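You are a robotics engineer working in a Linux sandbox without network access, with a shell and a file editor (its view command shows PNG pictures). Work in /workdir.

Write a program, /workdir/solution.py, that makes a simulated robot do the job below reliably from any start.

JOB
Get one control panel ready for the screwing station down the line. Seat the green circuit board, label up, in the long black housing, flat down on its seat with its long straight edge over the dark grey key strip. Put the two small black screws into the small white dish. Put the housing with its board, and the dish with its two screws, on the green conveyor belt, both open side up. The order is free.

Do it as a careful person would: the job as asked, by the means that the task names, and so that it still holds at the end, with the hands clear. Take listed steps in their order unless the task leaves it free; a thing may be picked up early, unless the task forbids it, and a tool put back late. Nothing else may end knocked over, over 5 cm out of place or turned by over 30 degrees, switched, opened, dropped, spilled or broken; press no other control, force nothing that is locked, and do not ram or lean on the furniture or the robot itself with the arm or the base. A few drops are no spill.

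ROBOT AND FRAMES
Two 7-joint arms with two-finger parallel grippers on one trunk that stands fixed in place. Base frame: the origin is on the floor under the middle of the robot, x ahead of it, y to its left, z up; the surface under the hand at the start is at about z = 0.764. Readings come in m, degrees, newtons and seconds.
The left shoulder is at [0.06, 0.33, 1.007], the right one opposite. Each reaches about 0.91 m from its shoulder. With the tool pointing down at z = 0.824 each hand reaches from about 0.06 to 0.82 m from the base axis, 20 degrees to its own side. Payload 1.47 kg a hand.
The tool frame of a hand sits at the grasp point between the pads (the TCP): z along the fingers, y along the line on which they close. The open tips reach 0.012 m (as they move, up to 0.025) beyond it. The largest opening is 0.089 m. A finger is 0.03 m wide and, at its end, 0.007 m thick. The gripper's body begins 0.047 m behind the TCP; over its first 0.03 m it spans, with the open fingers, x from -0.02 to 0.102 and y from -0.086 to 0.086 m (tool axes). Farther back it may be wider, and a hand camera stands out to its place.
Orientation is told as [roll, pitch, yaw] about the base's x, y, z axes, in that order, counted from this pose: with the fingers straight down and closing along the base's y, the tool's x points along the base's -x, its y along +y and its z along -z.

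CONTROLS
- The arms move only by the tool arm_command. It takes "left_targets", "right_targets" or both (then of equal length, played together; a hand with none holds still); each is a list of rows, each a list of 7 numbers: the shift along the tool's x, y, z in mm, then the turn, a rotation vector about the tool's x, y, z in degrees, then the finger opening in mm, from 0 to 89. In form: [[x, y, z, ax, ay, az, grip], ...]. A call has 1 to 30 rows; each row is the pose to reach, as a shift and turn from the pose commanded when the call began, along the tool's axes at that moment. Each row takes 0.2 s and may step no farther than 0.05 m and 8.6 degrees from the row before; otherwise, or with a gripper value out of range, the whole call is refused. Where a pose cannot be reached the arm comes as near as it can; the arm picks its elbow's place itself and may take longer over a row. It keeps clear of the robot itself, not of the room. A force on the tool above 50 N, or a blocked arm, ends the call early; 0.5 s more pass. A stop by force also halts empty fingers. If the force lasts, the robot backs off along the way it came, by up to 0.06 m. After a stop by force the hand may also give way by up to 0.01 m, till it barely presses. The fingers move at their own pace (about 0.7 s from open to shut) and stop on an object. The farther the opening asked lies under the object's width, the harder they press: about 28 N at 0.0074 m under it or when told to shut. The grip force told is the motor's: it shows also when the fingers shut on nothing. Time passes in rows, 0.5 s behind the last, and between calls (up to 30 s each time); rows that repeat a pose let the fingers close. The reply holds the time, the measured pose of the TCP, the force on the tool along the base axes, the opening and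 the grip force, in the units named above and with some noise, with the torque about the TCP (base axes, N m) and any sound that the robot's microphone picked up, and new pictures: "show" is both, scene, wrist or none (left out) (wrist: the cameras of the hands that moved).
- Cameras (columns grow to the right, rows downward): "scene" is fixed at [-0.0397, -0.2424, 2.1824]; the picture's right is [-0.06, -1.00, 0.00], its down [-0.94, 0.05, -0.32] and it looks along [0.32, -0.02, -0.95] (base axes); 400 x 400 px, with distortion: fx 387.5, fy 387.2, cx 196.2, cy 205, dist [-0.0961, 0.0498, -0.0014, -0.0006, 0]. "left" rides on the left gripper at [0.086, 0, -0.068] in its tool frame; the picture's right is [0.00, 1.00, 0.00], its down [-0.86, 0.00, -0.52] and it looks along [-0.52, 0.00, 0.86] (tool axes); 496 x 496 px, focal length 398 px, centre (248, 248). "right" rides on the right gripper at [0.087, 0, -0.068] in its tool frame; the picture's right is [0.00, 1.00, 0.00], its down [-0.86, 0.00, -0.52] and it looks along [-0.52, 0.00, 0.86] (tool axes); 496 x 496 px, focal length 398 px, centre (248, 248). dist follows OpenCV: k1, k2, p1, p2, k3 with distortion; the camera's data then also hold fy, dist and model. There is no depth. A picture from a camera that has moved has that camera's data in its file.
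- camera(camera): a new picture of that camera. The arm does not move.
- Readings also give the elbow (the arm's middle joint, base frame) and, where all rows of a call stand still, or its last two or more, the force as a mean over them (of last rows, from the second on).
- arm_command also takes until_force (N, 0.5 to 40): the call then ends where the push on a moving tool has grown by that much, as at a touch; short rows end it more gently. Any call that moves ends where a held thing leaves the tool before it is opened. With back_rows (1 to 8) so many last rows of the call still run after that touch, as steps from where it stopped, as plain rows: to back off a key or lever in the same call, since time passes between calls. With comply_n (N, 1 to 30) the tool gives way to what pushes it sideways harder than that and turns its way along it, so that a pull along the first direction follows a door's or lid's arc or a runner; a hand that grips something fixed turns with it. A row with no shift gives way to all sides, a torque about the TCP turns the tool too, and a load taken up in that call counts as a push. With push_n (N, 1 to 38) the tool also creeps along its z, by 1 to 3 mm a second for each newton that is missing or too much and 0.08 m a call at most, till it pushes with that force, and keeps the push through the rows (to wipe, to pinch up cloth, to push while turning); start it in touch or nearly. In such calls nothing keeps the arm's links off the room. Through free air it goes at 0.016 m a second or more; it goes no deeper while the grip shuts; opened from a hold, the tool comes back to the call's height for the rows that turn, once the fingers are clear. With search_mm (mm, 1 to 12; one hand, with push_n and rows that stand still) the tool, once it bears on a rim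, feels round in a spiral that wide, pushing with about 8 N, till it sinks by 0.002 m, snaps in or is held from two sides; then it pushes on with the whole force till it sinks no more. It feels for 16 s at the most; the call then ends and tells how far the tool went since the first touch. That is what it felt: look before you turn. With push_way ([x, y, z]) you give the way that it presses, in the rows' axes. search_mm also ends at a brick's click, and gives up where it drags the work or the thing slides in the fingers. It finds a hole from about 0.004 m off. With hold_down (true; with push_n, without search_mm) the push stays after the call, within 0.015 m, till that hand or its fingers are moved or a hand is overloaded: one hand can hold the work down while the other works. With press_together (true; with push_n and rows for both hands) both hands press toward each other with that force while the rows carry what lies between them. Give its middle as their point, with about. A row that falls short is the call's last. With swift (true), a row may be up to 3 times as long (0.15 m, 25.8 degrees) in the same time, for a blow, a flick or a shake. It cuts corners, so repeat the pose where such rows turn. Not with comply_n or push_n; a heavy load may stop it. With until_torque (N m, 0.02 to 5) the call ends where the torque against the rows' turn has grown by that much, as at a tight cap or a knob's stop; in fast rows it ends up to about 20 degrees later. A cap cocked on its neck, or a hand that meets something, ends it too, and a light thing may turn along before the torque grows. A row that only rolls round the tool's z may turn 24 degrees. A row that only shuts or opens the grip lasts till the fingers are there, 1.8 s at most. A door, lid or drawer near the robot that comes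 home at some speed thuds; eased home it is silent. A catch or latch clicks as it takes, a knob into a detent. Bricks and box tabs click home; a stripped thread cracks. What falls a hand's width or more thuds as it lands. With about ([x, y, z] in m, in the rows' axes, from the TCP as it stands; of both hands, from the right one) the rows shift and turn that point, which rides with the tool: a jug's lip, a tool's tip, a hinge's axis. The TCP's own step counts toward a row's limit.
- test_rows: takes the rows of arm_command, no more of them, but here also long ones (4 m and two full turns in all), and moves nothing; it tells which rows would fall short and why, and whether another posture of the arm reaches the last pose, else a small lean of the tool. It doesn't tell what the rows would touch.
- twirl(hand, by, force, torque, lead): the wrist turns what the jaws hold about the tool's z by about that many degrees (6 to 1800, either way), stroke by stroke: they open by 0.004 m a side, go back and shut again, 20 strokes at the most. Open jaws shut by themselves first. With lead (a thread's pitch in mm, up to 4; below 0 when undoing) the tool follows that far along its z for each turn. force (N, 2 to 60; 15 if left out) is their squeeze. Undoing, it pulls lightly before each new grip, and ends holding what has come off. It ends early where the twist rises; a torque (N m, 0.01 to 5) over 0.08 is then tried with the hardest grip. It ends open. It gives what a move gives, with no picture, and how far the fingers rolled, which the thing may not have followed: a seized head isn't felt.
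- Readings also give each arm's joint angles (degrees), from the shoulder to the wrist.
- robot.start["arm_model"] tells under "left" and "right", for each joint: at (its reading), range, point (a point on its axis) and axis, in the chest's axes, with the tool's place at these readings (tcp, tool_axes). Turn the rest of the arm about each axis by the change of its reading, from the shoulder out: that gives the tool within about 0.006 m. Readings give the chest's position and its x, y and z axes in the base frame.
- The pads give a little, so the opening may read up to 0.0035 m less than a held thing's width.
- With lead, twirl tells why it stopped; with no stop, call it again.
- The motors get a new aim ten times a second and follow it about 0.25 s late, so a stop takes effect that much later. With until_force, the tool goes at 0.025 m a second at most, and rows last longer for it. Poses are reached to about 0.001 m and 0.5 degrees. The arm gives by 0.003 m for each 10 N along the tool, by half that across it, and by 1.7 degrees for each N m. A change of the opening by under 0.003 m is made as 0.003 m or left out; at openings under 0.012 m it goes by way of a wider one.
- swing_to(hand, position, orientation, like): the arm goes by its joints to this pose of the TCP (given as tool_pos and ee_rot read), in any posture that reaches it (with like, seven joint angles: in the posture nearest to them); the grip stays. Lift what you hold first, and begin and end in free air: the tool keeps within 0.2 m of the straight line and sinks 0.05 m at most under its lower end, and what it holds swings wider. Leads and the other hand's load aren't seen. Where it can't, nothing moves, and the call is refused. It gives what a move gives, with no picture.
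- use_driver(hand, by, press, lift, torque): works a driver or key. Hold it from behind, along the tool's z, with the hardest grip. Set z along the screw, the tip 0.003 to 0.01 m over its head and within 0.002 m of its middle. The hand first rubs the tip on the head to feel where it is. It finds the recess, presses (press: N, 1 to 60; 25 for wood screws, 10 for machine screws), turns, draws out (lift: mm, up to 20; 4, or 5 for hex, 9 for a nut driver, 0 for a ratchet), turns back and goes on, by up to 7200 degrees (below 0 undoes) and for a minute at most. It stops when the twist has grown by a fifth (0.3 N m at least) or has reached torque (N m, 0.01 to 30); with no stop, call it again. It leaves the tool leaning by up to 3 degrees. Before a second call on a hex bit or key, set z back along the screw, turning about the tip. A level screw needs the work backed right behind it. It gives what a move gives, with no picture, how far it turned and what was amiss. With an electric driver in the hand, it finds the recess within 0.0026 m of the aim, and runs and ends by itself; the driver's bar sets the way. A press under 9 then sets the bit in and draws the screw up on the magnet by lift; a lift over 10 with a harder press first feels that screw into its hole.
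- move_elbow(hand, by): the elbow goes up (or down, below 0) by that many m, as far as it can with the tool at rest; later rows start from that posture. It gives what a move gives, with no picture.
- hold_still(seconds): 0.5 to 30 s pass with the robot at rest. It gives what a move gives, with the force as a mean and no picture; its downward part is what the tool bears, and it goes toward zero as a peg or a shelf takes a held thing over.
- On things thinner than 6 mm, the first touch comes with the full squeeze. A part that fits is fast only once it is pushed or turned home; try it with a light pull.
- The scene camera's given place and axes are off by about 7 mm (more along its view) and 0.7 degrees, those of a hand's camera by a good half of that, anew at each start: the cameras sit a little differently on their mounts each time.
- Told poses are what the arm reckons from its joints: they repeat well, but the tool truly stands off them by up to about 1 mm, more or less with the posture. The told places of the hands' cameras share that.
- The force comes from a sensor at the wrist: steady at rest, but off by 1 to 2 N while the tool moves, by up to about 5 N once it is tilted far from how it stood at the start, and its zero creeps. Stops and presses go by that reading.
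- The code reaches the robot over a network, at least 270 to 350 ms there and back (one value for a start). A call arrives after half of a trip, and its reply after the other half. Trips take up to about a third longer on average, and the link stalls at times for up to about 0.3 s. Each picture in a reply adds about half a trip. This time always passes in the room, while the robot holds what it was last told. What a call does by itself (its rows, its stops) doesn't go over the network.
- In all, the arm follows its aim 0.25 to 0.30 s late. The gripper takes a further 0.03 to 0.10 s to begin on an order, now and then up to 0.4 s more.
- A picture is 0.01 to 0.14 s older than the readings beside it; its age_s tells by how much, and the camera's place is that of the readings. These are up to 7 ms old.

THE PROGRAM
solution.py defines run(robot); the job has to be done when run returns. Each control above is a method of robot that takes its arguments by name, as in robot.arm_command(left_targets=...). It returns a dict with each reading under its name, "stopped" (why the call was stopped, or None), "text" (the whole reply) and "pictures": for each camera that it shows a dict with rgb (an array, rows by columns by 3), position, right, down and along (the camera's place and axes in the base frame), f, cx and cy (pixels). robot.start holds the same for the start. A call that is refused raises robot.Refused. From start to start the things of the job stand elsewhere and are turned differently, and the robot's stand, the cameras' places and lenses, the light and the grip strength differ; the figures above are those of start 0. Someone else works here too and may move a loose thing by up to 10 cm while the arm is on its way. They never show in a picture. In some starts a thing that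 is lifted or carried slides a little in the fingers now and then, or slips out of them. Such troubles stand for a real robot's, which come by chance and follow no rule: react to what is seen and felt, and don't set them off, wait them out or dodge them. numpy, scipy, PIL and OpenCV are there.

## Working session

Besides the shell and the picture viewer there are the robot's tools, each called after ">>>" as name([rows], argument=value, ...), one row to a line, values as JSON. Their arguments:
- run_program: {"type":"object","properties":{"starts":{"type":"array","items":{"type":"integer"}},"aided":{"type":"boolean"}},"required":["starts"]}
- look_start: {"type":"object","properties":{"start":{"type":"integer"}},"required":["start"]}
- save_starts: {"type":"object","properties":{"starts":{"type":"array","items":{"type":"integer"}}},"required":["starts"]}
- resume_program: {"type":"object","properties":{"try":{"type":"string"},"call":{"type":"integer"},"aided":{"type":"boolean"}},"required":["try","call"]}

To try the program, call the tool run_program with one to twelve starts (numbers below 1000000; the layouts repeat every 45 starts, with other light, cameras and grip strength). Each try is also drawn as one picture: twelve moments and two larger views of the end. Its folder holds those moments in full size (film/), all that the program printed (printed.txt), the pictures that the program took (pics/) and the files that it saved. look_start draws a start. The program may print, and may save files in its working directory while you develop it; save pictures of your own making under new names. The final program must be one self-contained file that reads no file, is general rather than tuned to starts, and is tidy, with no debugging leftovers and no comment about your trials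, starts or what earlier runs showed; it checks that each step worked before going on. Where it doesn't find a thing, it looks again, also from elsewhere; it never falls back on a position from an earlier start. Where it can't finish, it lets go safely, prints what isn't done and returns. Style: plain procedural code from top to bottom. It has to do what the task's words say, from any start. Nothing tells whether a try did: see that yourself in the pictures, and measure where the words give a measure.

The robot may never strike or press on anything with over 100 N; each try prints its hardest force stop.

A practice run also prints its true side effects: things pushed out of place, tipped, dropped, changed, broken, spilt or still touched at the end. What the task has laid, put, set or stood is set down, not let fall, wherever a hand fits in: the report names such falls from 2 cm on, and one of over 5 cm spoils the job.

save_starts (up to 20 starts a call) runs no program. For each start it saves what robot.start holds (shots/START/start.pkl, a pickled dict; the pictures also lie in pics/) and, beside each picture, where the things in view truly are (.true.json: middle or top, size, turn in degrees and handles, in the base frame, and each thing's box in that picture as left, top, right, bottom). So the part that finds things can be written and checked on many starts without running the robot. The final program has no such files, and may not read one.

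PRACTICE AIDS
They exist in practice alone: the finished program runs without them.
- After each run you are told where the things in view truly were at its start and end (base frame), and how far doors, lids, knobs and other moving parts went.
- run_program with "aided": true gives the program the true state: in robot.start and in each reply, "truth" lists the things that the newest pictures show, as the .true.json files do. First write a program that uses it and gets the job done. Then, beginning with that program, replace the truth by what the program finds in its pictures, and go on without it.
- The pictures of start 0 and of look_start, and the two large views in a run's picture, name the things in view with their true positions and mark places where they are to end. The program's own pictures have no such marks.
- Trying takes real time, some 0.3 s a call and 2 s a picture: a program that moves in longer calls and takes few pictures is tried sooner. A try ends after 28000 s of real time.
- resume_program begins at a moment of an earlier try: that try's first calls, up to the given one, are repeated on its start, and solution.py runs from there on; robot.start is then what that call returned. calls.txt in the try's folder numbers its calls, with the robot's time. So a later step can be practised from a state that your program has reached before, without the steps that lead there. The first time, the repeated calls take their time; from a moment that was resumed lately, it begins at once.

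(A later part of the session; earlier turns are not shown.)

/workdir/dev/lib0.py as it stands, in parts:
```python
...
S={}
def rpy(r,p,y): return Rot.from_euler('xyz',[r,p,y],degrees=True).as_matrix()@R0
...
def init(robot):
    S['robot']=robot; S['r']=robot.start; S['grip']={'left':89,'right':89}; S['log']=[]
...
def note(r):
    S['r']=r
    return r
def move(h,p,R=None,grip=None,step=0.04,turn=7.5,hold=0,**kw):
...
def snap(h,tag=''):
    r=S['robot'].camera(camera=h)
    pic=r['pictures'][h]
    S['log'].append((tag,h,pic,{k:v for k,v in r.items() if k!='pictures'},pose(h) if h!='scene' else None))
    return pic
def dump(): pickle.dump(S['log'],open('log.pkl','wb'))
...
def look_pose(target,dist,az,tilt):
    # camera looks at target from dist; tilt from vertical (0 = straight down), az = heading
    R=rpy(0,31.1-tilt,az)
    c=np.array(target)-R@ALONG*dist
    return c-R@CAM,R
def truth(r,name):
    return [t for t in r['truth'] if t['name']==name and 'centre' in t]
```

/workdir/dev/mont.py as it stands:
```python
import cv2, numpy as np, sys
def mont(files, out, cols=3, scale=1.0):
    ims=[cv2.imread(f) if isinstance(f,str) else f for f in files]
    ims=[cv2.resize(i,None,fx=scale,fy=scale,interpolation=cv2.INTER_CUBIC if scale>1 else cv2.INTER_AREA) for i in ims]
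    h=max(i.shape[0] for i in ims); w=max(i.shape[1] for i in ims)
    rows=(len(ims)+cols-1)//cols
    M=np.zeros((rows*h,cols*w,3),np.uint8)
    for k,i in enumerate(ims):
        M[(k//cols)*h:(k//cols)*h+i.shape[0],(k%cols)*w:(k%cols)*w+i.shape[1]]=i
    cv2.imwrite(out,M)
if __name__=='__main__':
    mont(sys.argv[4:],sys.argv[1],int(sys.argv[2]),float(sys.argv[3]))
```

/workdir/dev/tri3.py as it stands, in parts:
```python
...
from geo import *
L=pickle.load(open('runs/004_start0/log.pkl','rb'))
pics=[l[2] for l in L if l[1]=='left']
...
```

View /workdir/view/a.png

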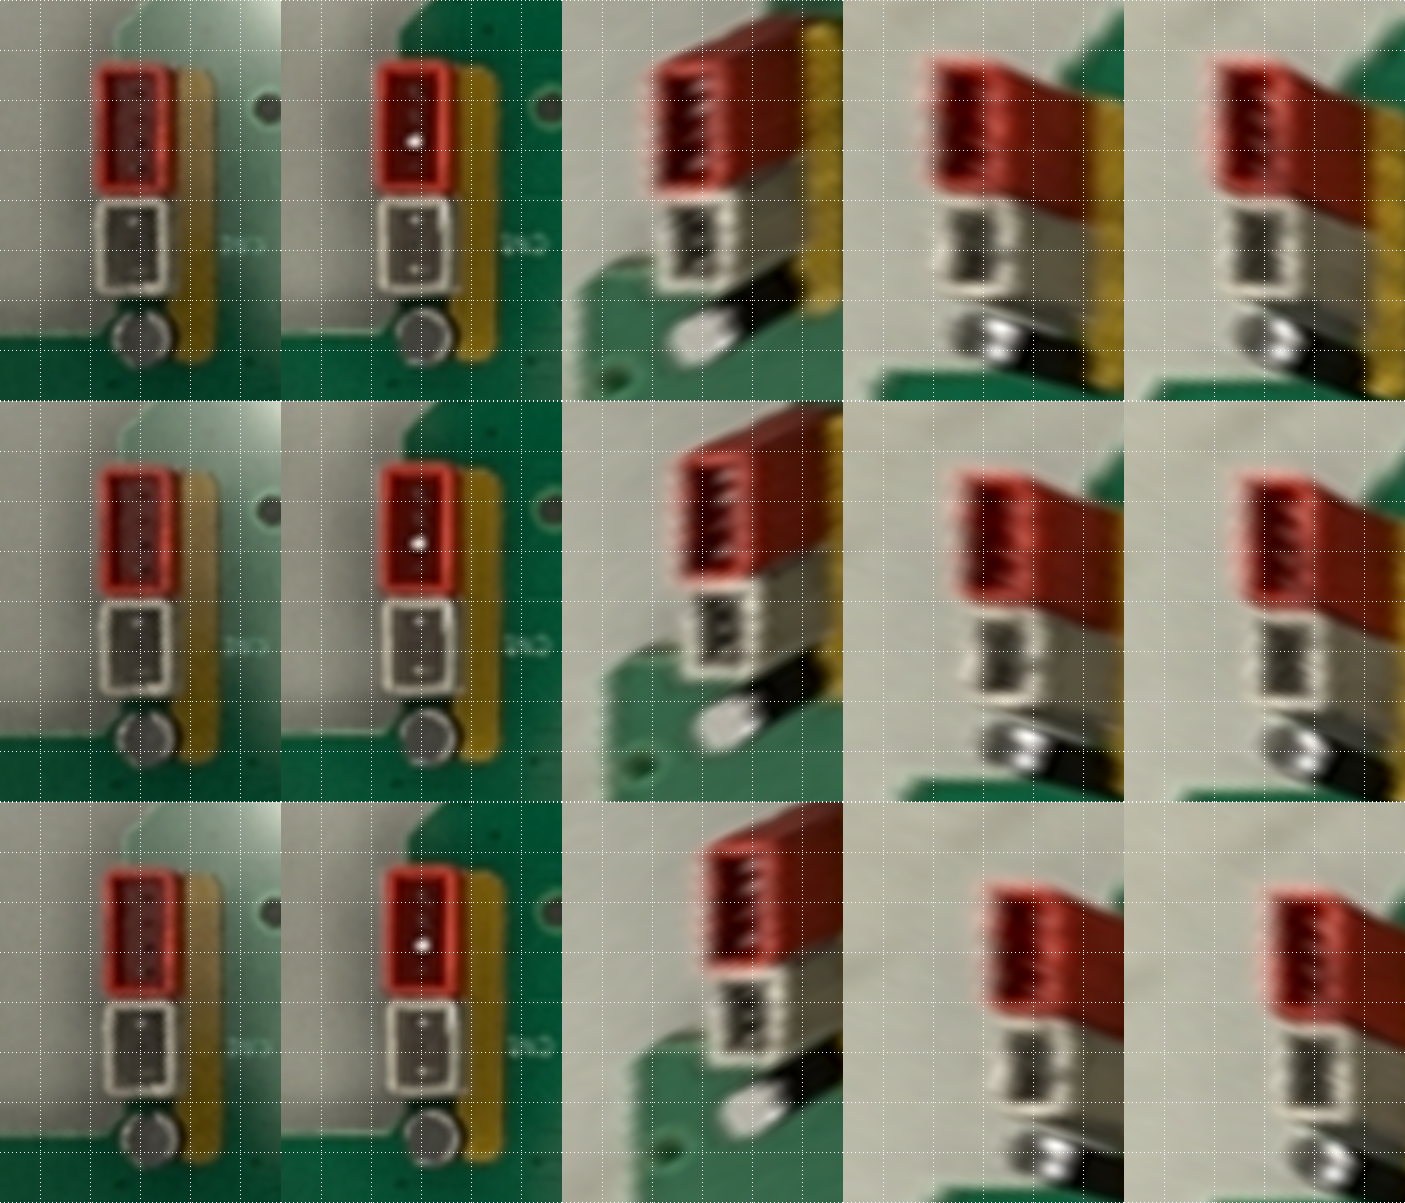

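View /workdir/view/b.png

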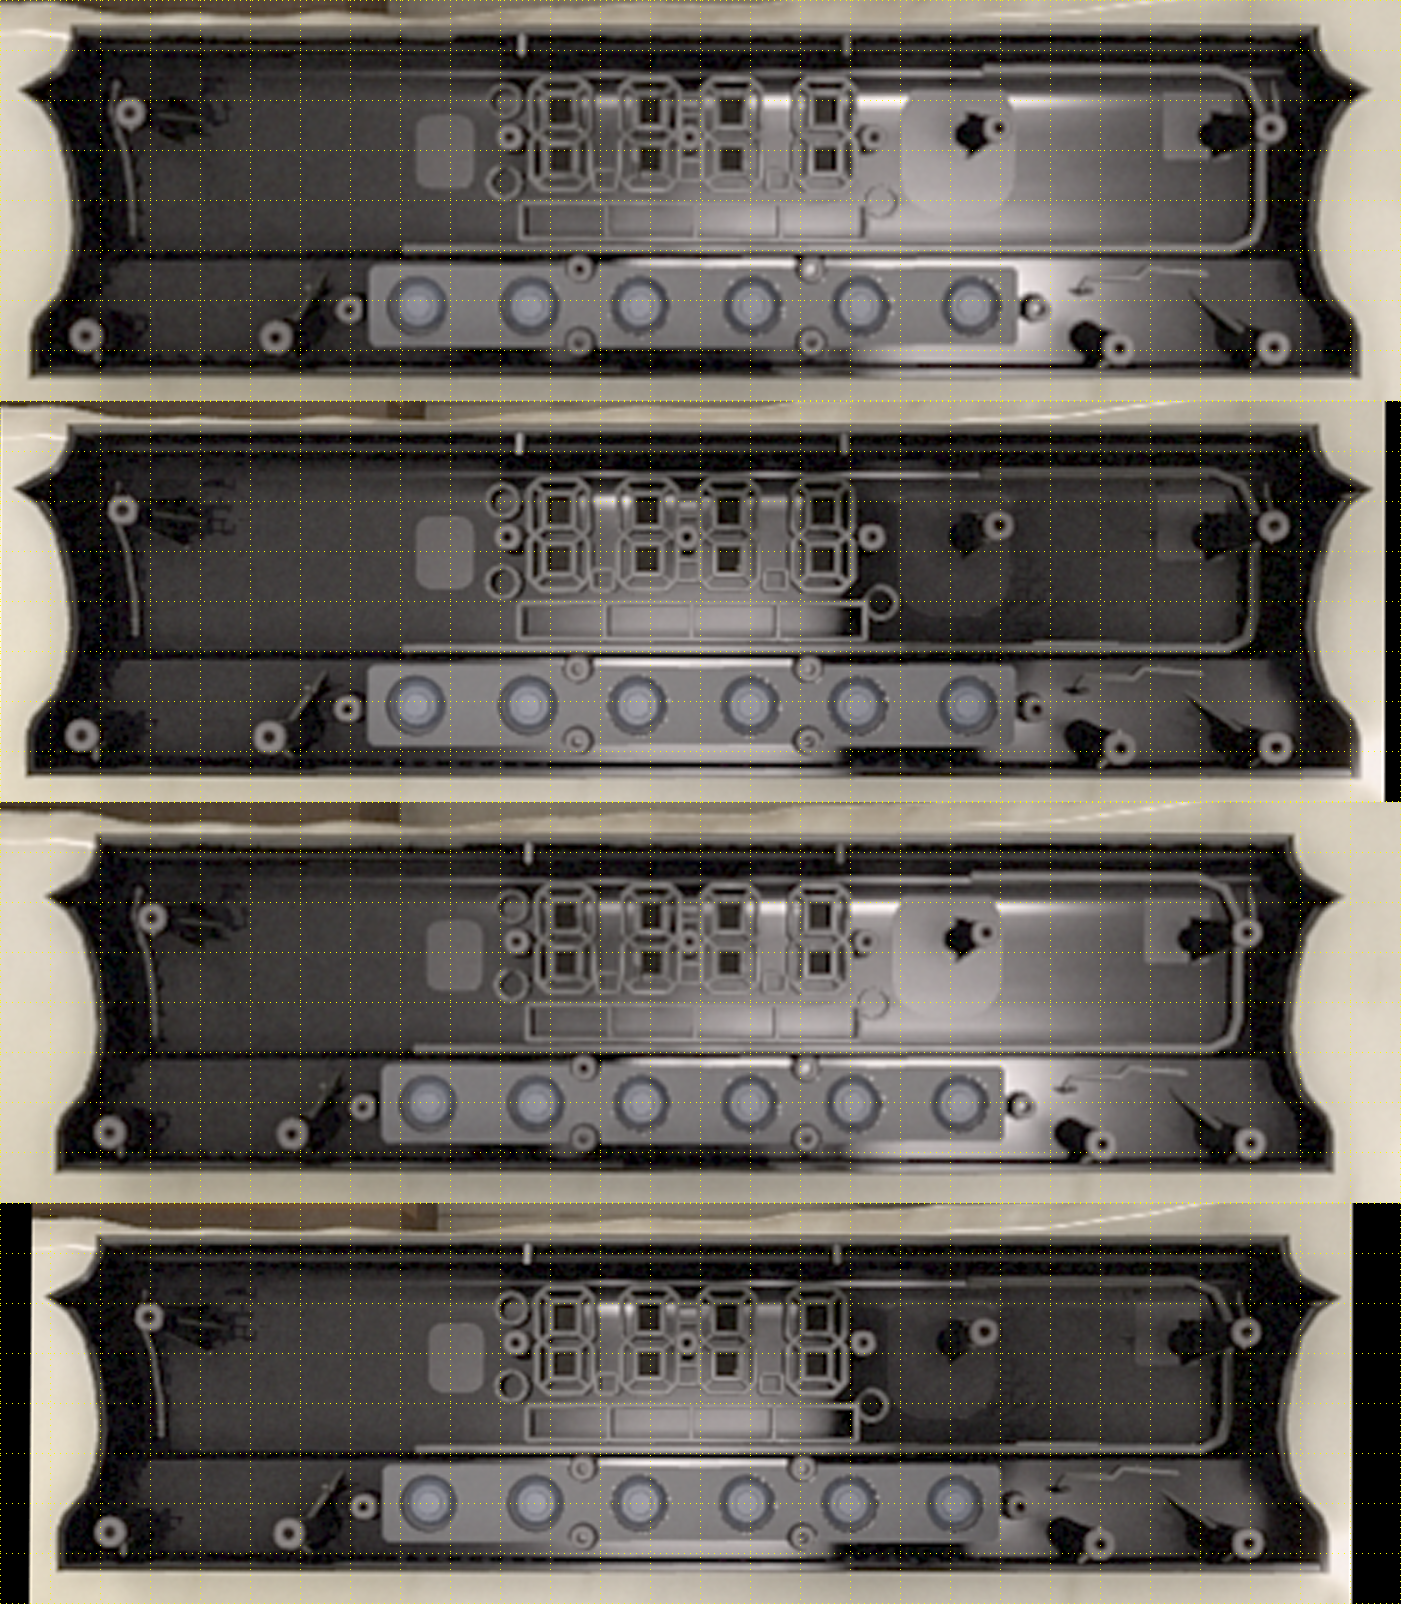

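```bash
cd /workdir; cat > dev/e2.py <<'E'
def brief(h,r,tag=''):
    print(tag,'t',r['time'],r[h+'_tool_pos'],r[h+'_ee_rot'],'F',r[h+'_wrist_force'],'w',r[h+'_width'],r[h+'_finger_force'],'J',r[h+'_joint angles'],r['stopped'])
def run(robot):
    init(robot)
    move('left',[0.35,0.35,1.05],rpy(0,0,0))
    move('right',[0.45,-0.35,1.0],rpy(0,0,90))
    r=move('right',[0.52,-0.35,0.90],rpy(0,0,180)); brief('right',r)
    for g in (89,70,50,30,20,14,8,0):
        r=move('right',[0.52,-0.35,0.795],rpy(0,0,180),grip=g,hold=4); brief('right',r,f'g{g}')
        snap('right')
        r=move('right',[0.52,-0.35,0.765],rpy(0,0,180),step=0.001,until_force=3); brief('right',r,'  touch')
        if g==89: print(r['text'])
        r=note(robot.hold_still(seconds=0.5)); brief('right',r,'  still')
        r=move('right',[0.52,-0.35,0.80],rpy(0,0,180))
    # screw
    yaw=147+0
    s=np.array([0.534,-0.23,0.762])
    for y in (180,):
        R=rpy(0,0,y)
        r=move('right',[s[0],s[1],0.83],R,grip=20,hold=3); snap('right')
    R=rpy(0,0,90)
    r=move('right',[s[0],s[1],0.80],R,grip=20,hold=3); snap('right')
    r=move('right',[s[0],s[1],0.775],R,step=0.001,until_force=3); brief('right',r,'  touch')
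    p=np.array(r['right_tool_pos']);p[2]+=0.0015
    r=move('right',p,R); brief('right',r); snap('right')
    r=move('right',p,R,grip=0); brief('right',r,'shut'); snap('right')
    r=move('right',p+[0,0,0.035],R); brief('right',r,'up'); snap('right')
    R=rpy(0,0,100)
    r=move('right',[0.537,-0.048,0.82],R); brief('right',r,'over'); snap('right')
    r=move('right',[0.537,-0.048,0.78],R,step=0.002,until_force=3); brief('right',r,'  touch')
    p=np.array(r['right_tool_pos']);p[2]+=0.0015
    r=move('right',p,R); brief('right',r)
    r=move('right',p,R,grip=16); brief('right',r,'open'); snap('right')
    r=move('right',p+[0,0,0.08],R); brief('right',r,'up'); snap('right')
    # board
    yb=53.27
    Rb=Rot.from_euler('z',yb,degrees=True).as_matrix()
    c=np.array([0.426,0.106,0])+Rb@[-0.0007-0.005,-0.0505,0]
    R=rpy(0,0,yb+180)
    r=move('right',[c[0],c[1],0.87],rpy(0,0,180),grip=20); brief('right',r,'over')
    r=move('right',[c[0],c[1],0.81],R,grip=20,hold=2); brief('right',r,'over'); snap('right')
    r=move('right',[c[0],c[1],0.78],R,step=0.001,until_force=3); brief('right',r,'  touch')
    p=np.array(r['right_tool_pos']);p[2]+=0.0015
    r=move('right',p,R); brief('right',r); snap('right')
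    r=move('right',p,R,grip=0); brief('right',r,'shut'); snap('right')
    r=move('right',p+[0,0,0.04],R,step=0.01); brief('right',r,'up'); snap('right')
    print(truth(S['robot'].camera(camera='right'),'circuit board'))
    c=np.array([0.419+0.0019-0.005,-0.249-0.0001-0.0506,p[2]+0.04])
    R=rpy(0,0,180)
    r=move('right',c,R,step=0.02,hold=2); brief('right',r,'over'); snap('right')
    r=move('right',c-[0,0,0.02],R,step=0.005,hold=2); brief('right',r,'over'); snap('right')
    r=move('right',c-[0,0,0.036],R,step=0.001,until_force=3); brief('right',r,'  touch'); snap('right')
    p=np.array(r['right_tool_pos'])
    r=move('right',p,R,grip=18); brief('right',r,'open'); snap('right')
    r=move('right',p+[0,0,0.08],R); brief('right',r,'up'); snap('right')
    for az in (180,90):
        p,R=look_pose([0.419,-0.249,0.775],0.2,az,0)
        move('right',p,R,grip=89,hold=3); snap('right')
    print(truth(S['robot'].camera(camera='right'),'circuit board'))
    # housing
    R=rpy(0,0,90)
    r=move('right',[0.419,-0.249,0.83],R,grip=89,hold=1); snap('right')
    r=move('right',[0.419,-0.249,0.781],R,step=0.005,until_force=5); brief('right',r,'down'); snap('right')
    r=move('right',[0.419,-0.249,0.781],R,grip=50); brief('right',r,'shut'); snap('right')
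    r=move('right',[0.419,-0.249,0.835],R,step=0.01); brief('right',r,'up'); snap('right')
    r=move('right',[0.38,-0.786,0.835],R,step=0.025); brief('right',r,'over'); snap('right')
    r=move('right',[0.38,-0.786,0.775],R,step=0.003,until_force=4); brief('right',r,'touch'); snap('right')
    p=np.array(r['right_tool_pos'])
    r=move('right',p,R,grip=89); brief('right',r,'open')
    r=move('right',p+[0,0,0.15],R); brief('right',r,'up'); snap('right')
    # dish
    R=rpy(0,0,100)
    r=move('right',[0.537,-0.048,0.9],R,grip=80,hold=1); snap('right')
    r=move('right',[0.537,-0.048,0.80],R,hold=1); snap('right')
    r=move('right',[0.537,-0.048,0.782],R,step=0.005,until_force=5); brief('right',r,'down'); snap('right')
    r=move('right',[0.537,-0.048,0.782],R,grip=50); brief('right',r,'shut'); snap('right')
    r=move('right',[0.537,-0.048,0.835],R,step=0.01); brief('right',r,'up'); snap('right')
    r=move('right',[0.53,-0.68,0.835],R,step=0.025); brief('right',r,'over'); snap('right')
    r=move('right',[0.53,-0.68,0.775],R,step=0.003,until_force=4); brief('right',r,'touch'); snap('right')
    p=np.array(r['right_tool_pos'])
    r=move('right',p,R,grip=80); brief('right',r,'open')
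    r=move('right',p+[0,0,0.15],R); brief('right',r,'up'); snap('right')
    p,R=look_pose([0.45,-0.73,0.775],0.35,135,0)
    move('right',p,R,grip=89,hold=3); snap('right')
    dump()
E
cat dev/lib0.py dev/e2.py > solution.py
```

```text
(no output)
```

>>> run_program(starts=[0], aided=true)

```text
start 0: the program ran to its end; ended at 210 s after 122 calls; force stops 0; side effects: none; picture: runs/005_start0/film.png
truly, at the start (base frame, m): circuit board middle [0.426, 0.106, 0.765], turned -37.0 degrees; board seat top [0.421, -0.248, 0.772], turned -90.0 degrees; small black screw middle [0.394, -0.05, 0.762], turned -177.0 degrees; screw dish top [0.537, -0.048, 0.762], turned 100.0 degrees; small black screw middle [0.534, -0.23, 0.762], turned 147.0 degrees; panel housing middle [0.419, -0.249, 0.775], turned -90.0 degrees; conveyor belt middle [0.285, -0.786, 0.728], turned -90.0 degrees; screw dish middle [0.537, -0.048, 0.769], turned 100.0 degrees; broad dust brush middle [0.661, -0.04, 0.768], turned 92.0 degrees; screwdriver bit middle [0.466, -0.478, 0.771], turned to -0.0 degrees (shut 0.0, open 360.0); torque ring middle [0.499, -0.478, 0.771], turned to -0.0 degrees (shut -90.0, open 90.0); screwdriver trigger middle [0.558, -0.48, 0.795], turned to -0.0 degrees (shut 0.0, open 9.0); silicone key strip middle [0.44, -0.249, 0.767], turned -90.0 degrees; electric screwdriver middle [0.593, -0.478, 0.771], turned -90.0 degrees; silicone key strip middle [0.537, 0.267, 0.768], turned -2.0 degrees; silicone key strip middle [0.543, 0.289, 0.768], turned -1.0 degrees
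truly, at the end (base frame, m): circuit board middle [0.383, -0.787, 0.783], turned -90.0 degrees; board seat top [0.383, -0.785, 0.776], turned -90.0 degrees; small black screw middle [0.394, -0.05, 0.762], turned -177.0 degrees; screw dish top [0.53, -0.68, 0.766], turned 100.0 degrees; small black screw middle [0.628, -0.217, 0.762], turned 146.0 degrees; panel housing middle [0.381, -0.786, 0.779], turned -90.0 degrees; conveyor belt middle [0.285, -0.786, 0.728], turned -90.0 degrees; screw dish middle [0.53, -0.68, 0.773], turned 100.0 degrees; silicone key strip middle [0.402, -0.786, 0.771], turned -90.0 degrees; lot card middle [0.416, 0.3, 0.761], turned -90.0 degrees; silicone key strip middle [0.539, 0.311, 0.768], turned -3.0 degrees; silicone key strip middle [0.543, 0.333, 0.768], turned -3.0 degrees; silicone key strip middle [0.543, 0.289, 0.768], turned -1.0 degrees; key strip tray middle [0.54, 0.3, 0.771], turned -92.0 degrees; silicone key strip middle [0.537, 0.267, 0.768], turned -2.0 degrees; torque ring middle [0.499, -0.478, 0.771], turned to -0.0 degrees (shut -90.0, open 90.0)
truly, parts that move: screwdriver bit turns from 0 (shut) to 360 (open) degrees: -0 at the start, -0 to -0 on the way, -0 at the end; torque ring turns from -90 (shut) to 90 (open) degrees: -0 at the start, -0 to -0 on the way, -0 at the end; screwdriver trigger turns from 0 (shut) to 9 (open) degrees: -0 at the start, -0 to -0 on the way, -0 at the end; direction switch slides from -5 (shut) to 5 (open) mm: 5 at the start, 5 to 5 on the way, 5 at the end; counter reset button slides from 0 (shut) to 4 (open) mm: -0 at the start, -0 to -0 on the way, -0 at the end; screwdriver speed dial turns from -45 (shut) to 45 (open) degrees: 45 at the start, 45 to 45 on the way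, 45 at the end; tester power switch turns from -12 (shut) to 12 (open) degrees: -12 at the start, -12 to -12 on the way, -12 at the end; test button slides from 0 (shut) to 4 (open) mm: -0 at the start, -0 to -0 on the way, -0 at the end
, -18.2, 35.6, 146.3, 14.2, 49.6, -6.5] None
[{'name': 'circuit board', 'centre': [0.422, -0.25, 0.779], 'size': [0.148, 0.059, 0.011], 'yaw': -90.0, 'tilt': 3, 'foot_top_z': [0.77, 0.788]}]
down t 156.3 [0.4193, -0.2482, 0.7815] [0.0, 0.2, 90.0] F [-0.6, -0.2, 0.2] w 0.0888 0.0 J [-85.0, -18.6, 102.1, 148.0, 34.6, 32.9, 77.7] None
shut t 158.3 [0.4196, -0.2494, 0.7803] [0.0, 0.1, 90.0] F [-0.6, 0.1, 0.7] w 0.0692 28.5 J [-85.5, -18.5, 102.6, 148.1, 34.8, 32.6, 77.4] None
up t 161.1 [0.4186, -0.2486, 0.8349] [0.0, -0.3, 90.0] F [-0.7, 0.6, -1.1] w 0.0692 27.7 J [-61.4, -22.6, 75.4, 146.7, 32.8, 44.1, 78.1] None
over t 166.8 [0.3798, -0.7869, 0.8364] [0.0, 0.3, 90.0] F [-0.6, -0.2, -0.9] w 0.0692 28.2 J [-89.9, 31.5, 40.1, 105.1, -25.3, 52.3, 51.7] None
touch t 172.1 [0.3804, -0.7859, 0.784] [-0.1, 0.0, 89.9] F [-0.9, 0.5, 0.1] w 0.0692 27.1 J [-86.7, 36.5, 35.6, 106.2, -28.5, 46.5, 53.8] stopped in row 20 (right hand): the force on the tool changed by as much as was asked; the commanded pose now lies on the row's line, as far along as the tool got
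open t 174.1 [0.3804, -0.7859, 0.784] [-0.1, 0.0, 90.0] F [-0.5, 0.2, 0.2] w 0.0884 0.0 J [-86.7, 36.5, 35.6, 106.2, -28.5, 46.4, 53.8] None
up t 176.6 [0.3816, -0.7858, 0.9329] [0.2, -0.2, 90.0] F [-0.4, -0.1, 0.0] w 0.0884 0.1 J [-91.1, 24.0, 43.0, 98.2, -17.9, 65.2, 47.1] None
down t 186.8 [0.5368, -0.0473, 0.7815] [0.2, 0.1, 100.2] F [-0.5, -0.2, 0.4] w 0.0796 0.2 J [-104.2, -45.3, 127.5, 105.2, 44.7, 53.2, 82.2] None
shut t 188.9 [0.537, -0.0485, 0.7829] [-0.5, -0.3, 99.6] F [-0.6, 0.0, 0.2] w 0.06 26.9 J [-103.8, -44.8, 127.2, 106.0, 45.3, 52.3, 82.2] None
up t 191.5 [0.5369, -0.0477, 0.8349] [0.1, 0.1, 100.1] F [-0.6, 0.0, -0.3] w 0.06 27.3 J [-101.5, -40.1, 123.0, 104.4, 39.5, 58.1, 85.1] None
over t 198.2 [0.5303, -0.6802, 0.8344] [0.0, 0.1, 100.1] F [-0.4, -0.2, 0.0] w 0.06 27.3 J [-172.1, -47.1, 122.1, 95.4, 44.1, 63.1, 16.9] None
touch t 203.1 [0.5295, -0.6796, 0.7861] [0.0, 0.0, 100.1] F [-0.3, -0.2, 0.5] w 0.06 26.6 J [-171.9, -53.4, 122.4, 96.2, 51.2, 60.5, 13.4] stopped in row 18 (right hand): the force on the tool changed by as much as was asked; the commanded pose now lies on the row's line, as far along as the tool got
open t 204.6 [0.5295, -0.6796, 0.7861] [0.0, 0.0, 100.1] F [-0.4, -0.1, 0.3] w 0.08 0.0 J [-171.9, -53.4, 122.4, 96.2, 51.2, 60.5, 13.4] None
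up t 206.2 [0.5302, -0.6791, 0.9367] [0.0, -0.1, 99.7] F [0.4, 0.5, 0.4] w 0.08 0.1 J [-168.6, -43.0, 112.3, 88.3, 40.6, 76.4, 19.5] None
```

```bash
cd /workdir; cat runs/005_start0/printed.txt | cut -c1-210 | sed 's/stopped in row.*/STOP/' | head -90; cat > dev/showlog.py <<'E'
import sys,pickle; sys.path.insert(0,'dev')
from mont import *
L=pickle.load(open(sys.argv[1]+'/log.pkl','rb'))
idx=eval(sys.argv[2]); cols=int(sys.argv[3]); sc=float(sys.argv[4])
ims=[]
for i in idx:
    if i<len(L):
        im=L[i][2]['rgb'][...,::-1].copy(); cv2.putText(im,f'{i} {L[i][0]}',(5,18),0,0.6,(0,255,255),2); ims.append(im)
mont(ims,sys.argv[5] if len(sys.argv)>5 else 'view/a.png',cols,sc); print(len(L))
E
python3 dev/showlog.py runs/005_start0 "range(0,16)" 4 0.8; python3 dev/showlog.py runs/005_start0 "range(16,28)" 4 1 view/b.png
```

```text
 t 10.2 [0.5205, -0.3496, 0.8997] [-0.2, -0.3, 179.9] F [-0.8, 0.1, 0.4] w 0.0888 0.1 J [-32.9, 3.7, 30.8, 124.7, -2.2, 52.4, -0.8] None
g89 t 12.4 [0.52, -0.3504, 0.7954] [-0.1, -0.1, 179.7] F [-0.6, 0.1, 0.3] w 0.0888 0.1 J [-33.2, 16.9, 30.5, 130.0, -14.3, 36.3, 8.1] None
  touch t 18.9 [0.5199, -0.3511, 0.772] [0.2, 0.1, 180.0] F [-0.4, 0.2, 0.6] w 0.0888 0.1 J [-31.4, 20.2, 28.2, 130.3, -17.8, 32.9, 10.4] STOP
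time: 18.9
left_tool_pos: [0.3513, 0.3493, 1.0498]
left_ee_rot: [0.0, 0.0, 0.0]
left_wrist_force: [0.0, -0.1, 0.1]
left_wrist_torque: [0.01, 0.0, 0.0]
left_width: 0.0888
left_finger_force: 0.0
left_joint angles: [20.8, -39.4, -17.6, 135.6, -11.2, 82.6, -171.5]
left_elbow: [-0.0719, 0.3971, 1.2652]
right_tool_pos: [0.5199, -0.3511, 0.772]
right_ee_rot: [0.2, 0.1, 180.0]
right_wrist_force: [-0.4, 0.2, 0.6]
right_wrist_torque: [-0.02, -0.06, 0.01]
right_width: 0.0888
right_finger_force: 0.1
right_joint angles: [-31.4, 20.2, 28.2, 130.3, -17.8, 32.9, 10.4]
right_elbow: [0.196, -0.3839, 1.266]
right joints allow a turn about the tool's z of: [220.0, -210.0]
chest position: [-0.0001, 0.0002, 1.007]
chest axes: [[1.0, 0.0, 0.0], [0.0, 1.0, 0.0], [0.0, 0.0, 1.0]]
STOP
  still t 20.2 [0.5199, -0.3511, 0.772] [0.2, 0.1, 180.0] F [-0.5, 0.1, 0.4] w 0.0888 0.1 J [-31.4, 20.2, 28.2, 130.3, -17.9, 32.9, 10.4] None
g70 t 23.1 [0.5201, -0.3499, 0.7955] [-0.3, 0.2, 180.0] F [-0.4, -0.1, 0.4] w 0.07 0.1 J [-33.0, 16.7, 30.2, 130.3, -13.8, 35.8, 7.4] None
  touch t 28.3 [0.5202, -0.3494, 0.7784] [-0.2, 0.2, 180.0] F [-0.3, 0.4, 1.1] w 0.07 0.0 J [-31.7, 19.3, 28.6, 130.3, -16.2, 33.6, 9.2] STOP
  still t 29.6 [0.5202, -0.3507, 0.7783] [-0.3, 0.2, 180.0] F [-0.4, 0.1, 0.5] w 0.07 0.3 J [-31.8, 19.2, 28.6, 130.3, -16.1, 33.5, 9.0] None
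g50 t 32.6 [0.5201, -0.3502, 0.7956] [0.2, -0.3, 180.0] F [-0.2, 0.1, 0.2] w 0.05 0.1 J [-32.1, 16.9, 29.5, 129.7, -14.2, 36.7, 7.9] None
  touch t 37.0 [0.5204, -0.3502, 0.7826] [0.2, 0.1, 180.0] F [-0.8, 0.1, 0.9] w 0.05 0.1 J [-31.3, 18.5, 28.4, 130.3, -15.9, 34.2, 9.1] STOP
  still t 38.3 [0.5204, -0.3502, 0.7826] [0.2, 0.2, 180.0] F [-0.6, 0.3, 0.8] w 0.05 0.3 J [-31.3, 18.5, 28.4, 130.3, -16.0, 34.1, 9.2] None
g30 t 41.3 [0.5202, -0.3494, 0.7954] [0.2, 0.0, 180.0] F [-0.5, 0.1, 0.1] w 0.03 0.0 J [-31.8, 16.6, 29.3, 130.1, -14.1, 36.0, 7.9] None
  touch t 45.2 [0.5201, -0.3494, 0.7846] [0.2, 0.0, 179.9] F [-0.5, 0.0, 0.3] w 0.03 0.1 J [-31.1, 18.2, 28.3, 130.2, -15.5, 34.6, 8.9] STOP
  still t 46.5 [0.5202, -0.3494, 0.7847] [0.2, 0.0, 180.0] F [-0.4, 0.0, 0.2] w 0.03 0.0 J [-31.1, 18.2, 28.3, 130.2, -15.5, 34.5, 8.9] None
g20 t 49.5 [0.5201, -0.3503, 0.7949] [0.2, 0.0, 180.0] F [-0.3, -0.1, -0.1] w 0.02 0.0 J [-31.6, 16.7, 29.0, 130.1, -14.0, 36.1, 7.7] None
  touch t 53.1 [0.5202, -0.3502, 0.7847] [0.2, 0.0, 180.0] F [-0.3, -0.2, 0.5] w 0.02 0.0 J [-31.0, 18.2, 28.1, 130.2, -15.3, 34.7, 8.7] STOP
  still t 54.4 [0.5202, -0.3501, 0.7847] [0.2, 0.0, 180.0] F [-0.5, -0.2, 0.5] w 0.02 0.0 J [-31.0, 18.1, 28.1, 130.2, -15.3, 34.7, 8.7] None
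g14 t 57.3 [0.52, -0.3496, 0.7956] [-0.3, 0.0, 180.0] F [-0.6, 0.0, 0.1] w 0.014 0.0 J [-31.8, 16.6, 29.0, 130.1, -13.1, 36.0, 6.9] None
  touch t 61.0 [0.5202, -0.3507, 0.785] [-0.3, 0.0, 180.0] F [-0.5, 0.0, 0.0] w 0.014 0.1 J [-31.1, 18.2, 28.1, 130.2, -14.4, 34.6, 7.8] STOP
  still t 62.4 [0.5202, -0.3507, 0.785] [-0.3, 0.0, 180.0] F [-0.3, -0.1, -0.1] w 0.014 0.1 J [-31.1, 18.2, 28.1, 130.2, -14.4, 34.5, 7.8] None
g8 t 65.3 [0.5202, -0.3503, 0.7948] [0.2, -0.1, 179.9] F [-0.7, 0.0, 0.1] w 0.008 0.1 J [-31.1, 16.6, 28.5, 130.0, -13.7, 36.1, 7.5] None
  touch t 69.2 [0.5203, -0.3502, 0.7845] [-0.3, -0.1, 180.0] F [-0.4, -0.2, 0.2] w 0.008 0.0 J [-30.8, 18.2, 27.8, 130.1, -14.4, 34.6, 7.8] STOP
  still t 70.5 [0.5203, -0.3503, 0.7846] [-0.3, 0.0, 180.0] F [-0.3, 0.2, 0.3] w 0.008 0.0 J [-30.8, 18.2, 27.8, 130.2, -14.3, 34.5, 7.7] None
g0 t 73.4 [0.5202, -0.3504, 0.795] [0.2, -0.1, 179.9] F [-0.6, -0.1, 0.2] w 0.0 22.5 J [-30.8, 16.6, 28.2, 130.0, -13.6, 36.2, 7.4] None
  touch t 77.4 [0.5202, -0.3498, 0.7838] [-0.3, -0.1, 180.0] F [-0.5, 0.0, 0.5] w 0.0 22.6 J [-30.5, 18.2, 27.5, 130.2, -14.3, 34.5, 7.8] STOP
  still t 78.7 [0.5201, -0.3498, 0.7838] [-0.3, -0.1, 180.0] F [-0.5, 0.1, 0.2] w 0.0 22.3 J [-30.5, 18.2, 27.5, 130.2, -14.3, 34.4, 7.8] None
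  touch t 91.4 [0.5346, -0.23, 0.7846] [-0.2, -0.2, 90.0] F [-0.7, -0.1, 0.5] w 0.02 0.0 J [-5.4, 20.3, 17.3, 125.1, -10.0, 35.6, 109.0] STOP
 t 92.4 [0.5341, -0.2301, 0.7863] [-0.2, 0.4, 90.0] F [-0.4, 0.1, 0.0] w 0.02 0.1 J [-5.0, 20.1, 17.1, 125.1, -10.6, 36.0, 109.6] None
shut t 94.5 [0.535, -0.2301, 0.7861] [0.3, -0.2, 90.0] F [-0.5, 0.1, 0.4] w 0.0 23.1 J [-5.5, 20.4, 17.4, 124.6, -9.7, 36.5, 108.6] None
up t 96.1 [0.5336, -0.23, 0.8204] [-0.1, -0.2, 90.0] F [-0.9, -0.2, 0.2] w 0.0 22.4 J [-6.1, 15.6, 18.4, 124.5, -7.3, 40.8, 107.1] None
over t 99.2 [0.5378, -0.049, 0.8205] [0.0, 0.3, 99.9] F [-0.4, 0.2, 0.8] w 0.0 22.8 J [11.6, 27.9, 21.1, 106.9, -13.6, 47.7, 119.8] None
  touch t 104.4 [0.5374, -0.0481, 0.7876] [-0.1, -0.1, 99.9] F [-0.8, -0.1, 1.2] w 0.0 22.2 J [10.7, 31.7, 21.7, 107.7, -16.3, 43.6, 121.5] STOP
 t 106.2 [0.5376, -0.0472, 0.7889] [0.0, -0.1, 100.4] F [-0.3, -0.1, 0.5] w 0.0 22.2 J [10.7, 31.6, 21.9, 107.6, -16.3, 43.8, 121.1] None
open t 107.8 [0.5366, -0.0481, 0.7892] [0.0, -0.1, 99.9] F [-0.9, 0.1, 0.3] w 0.0159 0.0 J [10.7, 31.4, 21.8, 107.9, -16.1, 43.7, 121.5] None
up t 109.5 [0.5369, -0.0483, 0.8693] [0.2, 0.2, 99.8] F [-0.4, -0.2, 0.1] w 0.0159 0.1 J [9.7, 23.7, 23.6, 104.6, -11.6, 54.3, 118.5] None
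over t 113.0 [0.4637, 0.0715, 0.87] [0.1, 0.1, -179.9] F [-0.6, 0.1, 0.0] w 0.02 0.1 J [11.5, 30.4, 39.6, 100.1, -22.6, 57.7, 59.5] None
over t 115.9 [0.4626, 0.0719, 0.8097] [-0.1, 0.0, -126.8] F [-0.5, -0.1, 0.4] w 0.02 0.1 J [6.2, 39.7, 45.9, 101.9, -34.6, 53.5, 13.7] None
  touch t 122.3 [0.4634, 0.0708, 0.7883] [-0.1, 0.0, -126.8] F [-0.4, -0.1, 0.8] w 0.02 0.1 J [7.2, 41.6, 44.0, 102.3, -36.1, 51.2, 14.5] STOP
 t 123.3 [0.4632, 0.0709, 0.7894] [-0.1, 0.0, -126.8] F [-0.5, -0.1, 0.2] w 0.02 0.0 J [7.1, 41.5, 44.1, 102.3, -36.1, 51.3, 14.4] None
shut t 125.3 [0.4636, 0.0708, 0.7905] [-0.1, 0.0, -126.3] F [-0.6, 0.0, 0.0] w 0.0068 27.9 J [7.1, 41.5, 44.2, 102.3, -36.1, 51.4, 13.9] None
up t 127.4 [0.4633, 0.0714, 0.8299] [0.3, 0.2, -126.8] F [-0.3, -0.1, -0.5] w 0.0068 28.0 J [5.8, 37.4, 46.5, 101.7, -32.8, 55.1, 12.7] None
[{'name': 'circuit board', 'centre': [0.427, 0.106, 0.805], 'size': [0.148, 0.059, 0.011], 'yaw': -37.0, 'tilt': 1, 'foot_top_z': [0.798, 0.811]}]
over t 133.3 [0.4149, -0.2998, 0.8303] [0.1, -0.1, 179.9] F [-0.2, 0.0, -0.3] w 0.0068 27.4 J [-34.0, -9.8, 39.8, 150.5, 10.2, 37.6, -2.7] None
over t 135.9 [0.4156, -0.3001, 0.8096] [0.1, -0.1, 179.9] F [-0.7, -0.1, 0.1] w 0.0068 28.1 J [-35.1, -5.4, 40.7, 151.4, 6.3, 33.0, 0.2] None
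  touch t 138.7 [0.4163, -0.2999, 0.8062] [0.2, 0.1, 180.0] F [-1.1, 0.1, 0.6] w 0.0068 27.4 J [-35.2, -4.6, 40.8, 151.6, 5.2, 31.9, 1.1] STOP
open t 140.2 [0.4156, -0.2998, 0.8061] [-0.3, 0.1, 180.0] F [-0.5, -0.1, 0.0] w 0.018 0.0 J [-35.0, -4.8, 40.5, 151.8, 6.4, 31.9, 0.0] None
up t 142.1 [0.417, -0.2997, 0.8864] [-0.2, -0.1, -179.9] F [-0.9, -0.1, 0.1] w 0.018 0.1 J [-31.3, -18.2, 35.6, 146.3, 14.2, 49.6, -6.5] None
[{'name': 'circuit board', 'centre': [0.422, -0.25, 0.779], 'size': [0.148, 0.059, 0.011], 'yaw': -90.0, 'tilt': 3, 'foot_top_z': [0.77, 0.788]}]
down t 156.3 [0.4193, -0.2482, 0.7815] [0.0, 0.2, 90.0] F [-0.6, -0.2, 0.2] w 0.0888 0.0 J [-85.0, -18.6, 102.1, 148.0, 34.6, 32.9, 77.7] None
shut t 158.3 [0.4196, -0.2494, 0.7803] [0.0, 0.1, 90.0] F [-0.6, 0.1, 0.7] w 0.0692 28.5 J [-85.5, -18.5, 102.6, 148.1, 34.8, 32.6, 77.4] None
up t 161.1 [0.4186, -0.2486, 0.8349] [0.0, -0.3, 90.0] F [-0.7, 0.6, -1.1] w 0.0692 27.7 J [-61.4, -22.6, 75.4, 146.7, 32.8, 44.1, 78.1] None
over t 166.8 [0.3798, -0.7869, 0.8364] [0.0, 0.3, 90.0] F [-0.6, -0.2, -0.9] w 0.0692 28.2 J [-89.9, 31.5, 40.1, 105.1, -25.3, 52.3, 51.7] None
touch t 172.1 [0.3804, -0.7859, 0.784] [-0.1, 0.0, 89.9] F [-0.9, 0.5, 0.1] w 0.0692 27.1 J [-86.7, 36.5, 35.6, 106.2, -28.5, 46.5, 53.8] STOP
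open t 174.1 [0.3804, -0.7859, 0.784] [-0.1, 0.0, 90.0] F [-0.5, 0.2, 0.2] w 0.0884 0.0 J [-86.7, 36.5, 35.6, 106.2, -28.5, 46.4, 53.8] None
up t 176.6 [0.3816, -0.7858, 0.9329] [0.2, -0.2, 90.0] F [-0.4, -0.1, 0.0] w 0.0884 0.1 J [-91.1, 24.0, 43.0, 98.2, -17.9, 65.2, 47.1] None
down t 186.8 [0.5368, -0.0473, 0.7815] [0.2, 0.1, 100.2] F [-0.5, -0.2, 0.4] w 0.0796 0.2 J [-104.2, -45.3, 127.5, 105.2, 44.7, 53.2, 82.2] None
shut t 188.9 [0.537, -0.0485, 0.7829] [-0.5, -0.3, 99.6] F [-0.6, 0.0, 0.2] w 0.06 26.9 J [-103.8, -44.8, 127.2, 106.0, 45.3, 52.3, 82.2] None
up t 191.5 [0.5369, -0.0477, 0.8349] [0.1, 0.1, 100.1] F [-0.6, 0.0, -0.3] w 0.06 27.3 J [-101.5, -40.1, 123.0, 104.4, 39.5, 58.1, 85.1] None
over t 198.2 [0.5303, -0.6802, 0.8344] [0.0, 0.1, 100.1] F [-0.4, -0.2, 0.0] w 0.06 27.3 J [-172.1, -47.1, 122.1, 95.4, 44.1, 63.1, 16.9] None
touch t 203.1 [0.5295, -0.6796, 0.7861] [0.0, 0.0, 100.1] F [-0.3, -0.2, 0.5] w 0.06 26.6 J [-171.9, -53.4, 122.4, 96.2, 51.2, 60.5, 13.4] STOP
open t 204.6 [0.5295, -0.6796, 0.7861] [0.0, 0.0, 100.1] F [-0.4, -0.1, 0.3] w 0.08 0.0 J [-171.9, -53.4, 122.4, 96.2, 51.2, 60.5, 13.4] None
up t 206.2 [0.5302, -0.6791, 0.9367] [0.0, -0.1, 99.7] F [0.4, 0.5, 0.4] w 0.08 0.1 J [-168.6, -43.0, 112.3, 88.3, 40.6, 76.4, 19.5] None
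43
43
```

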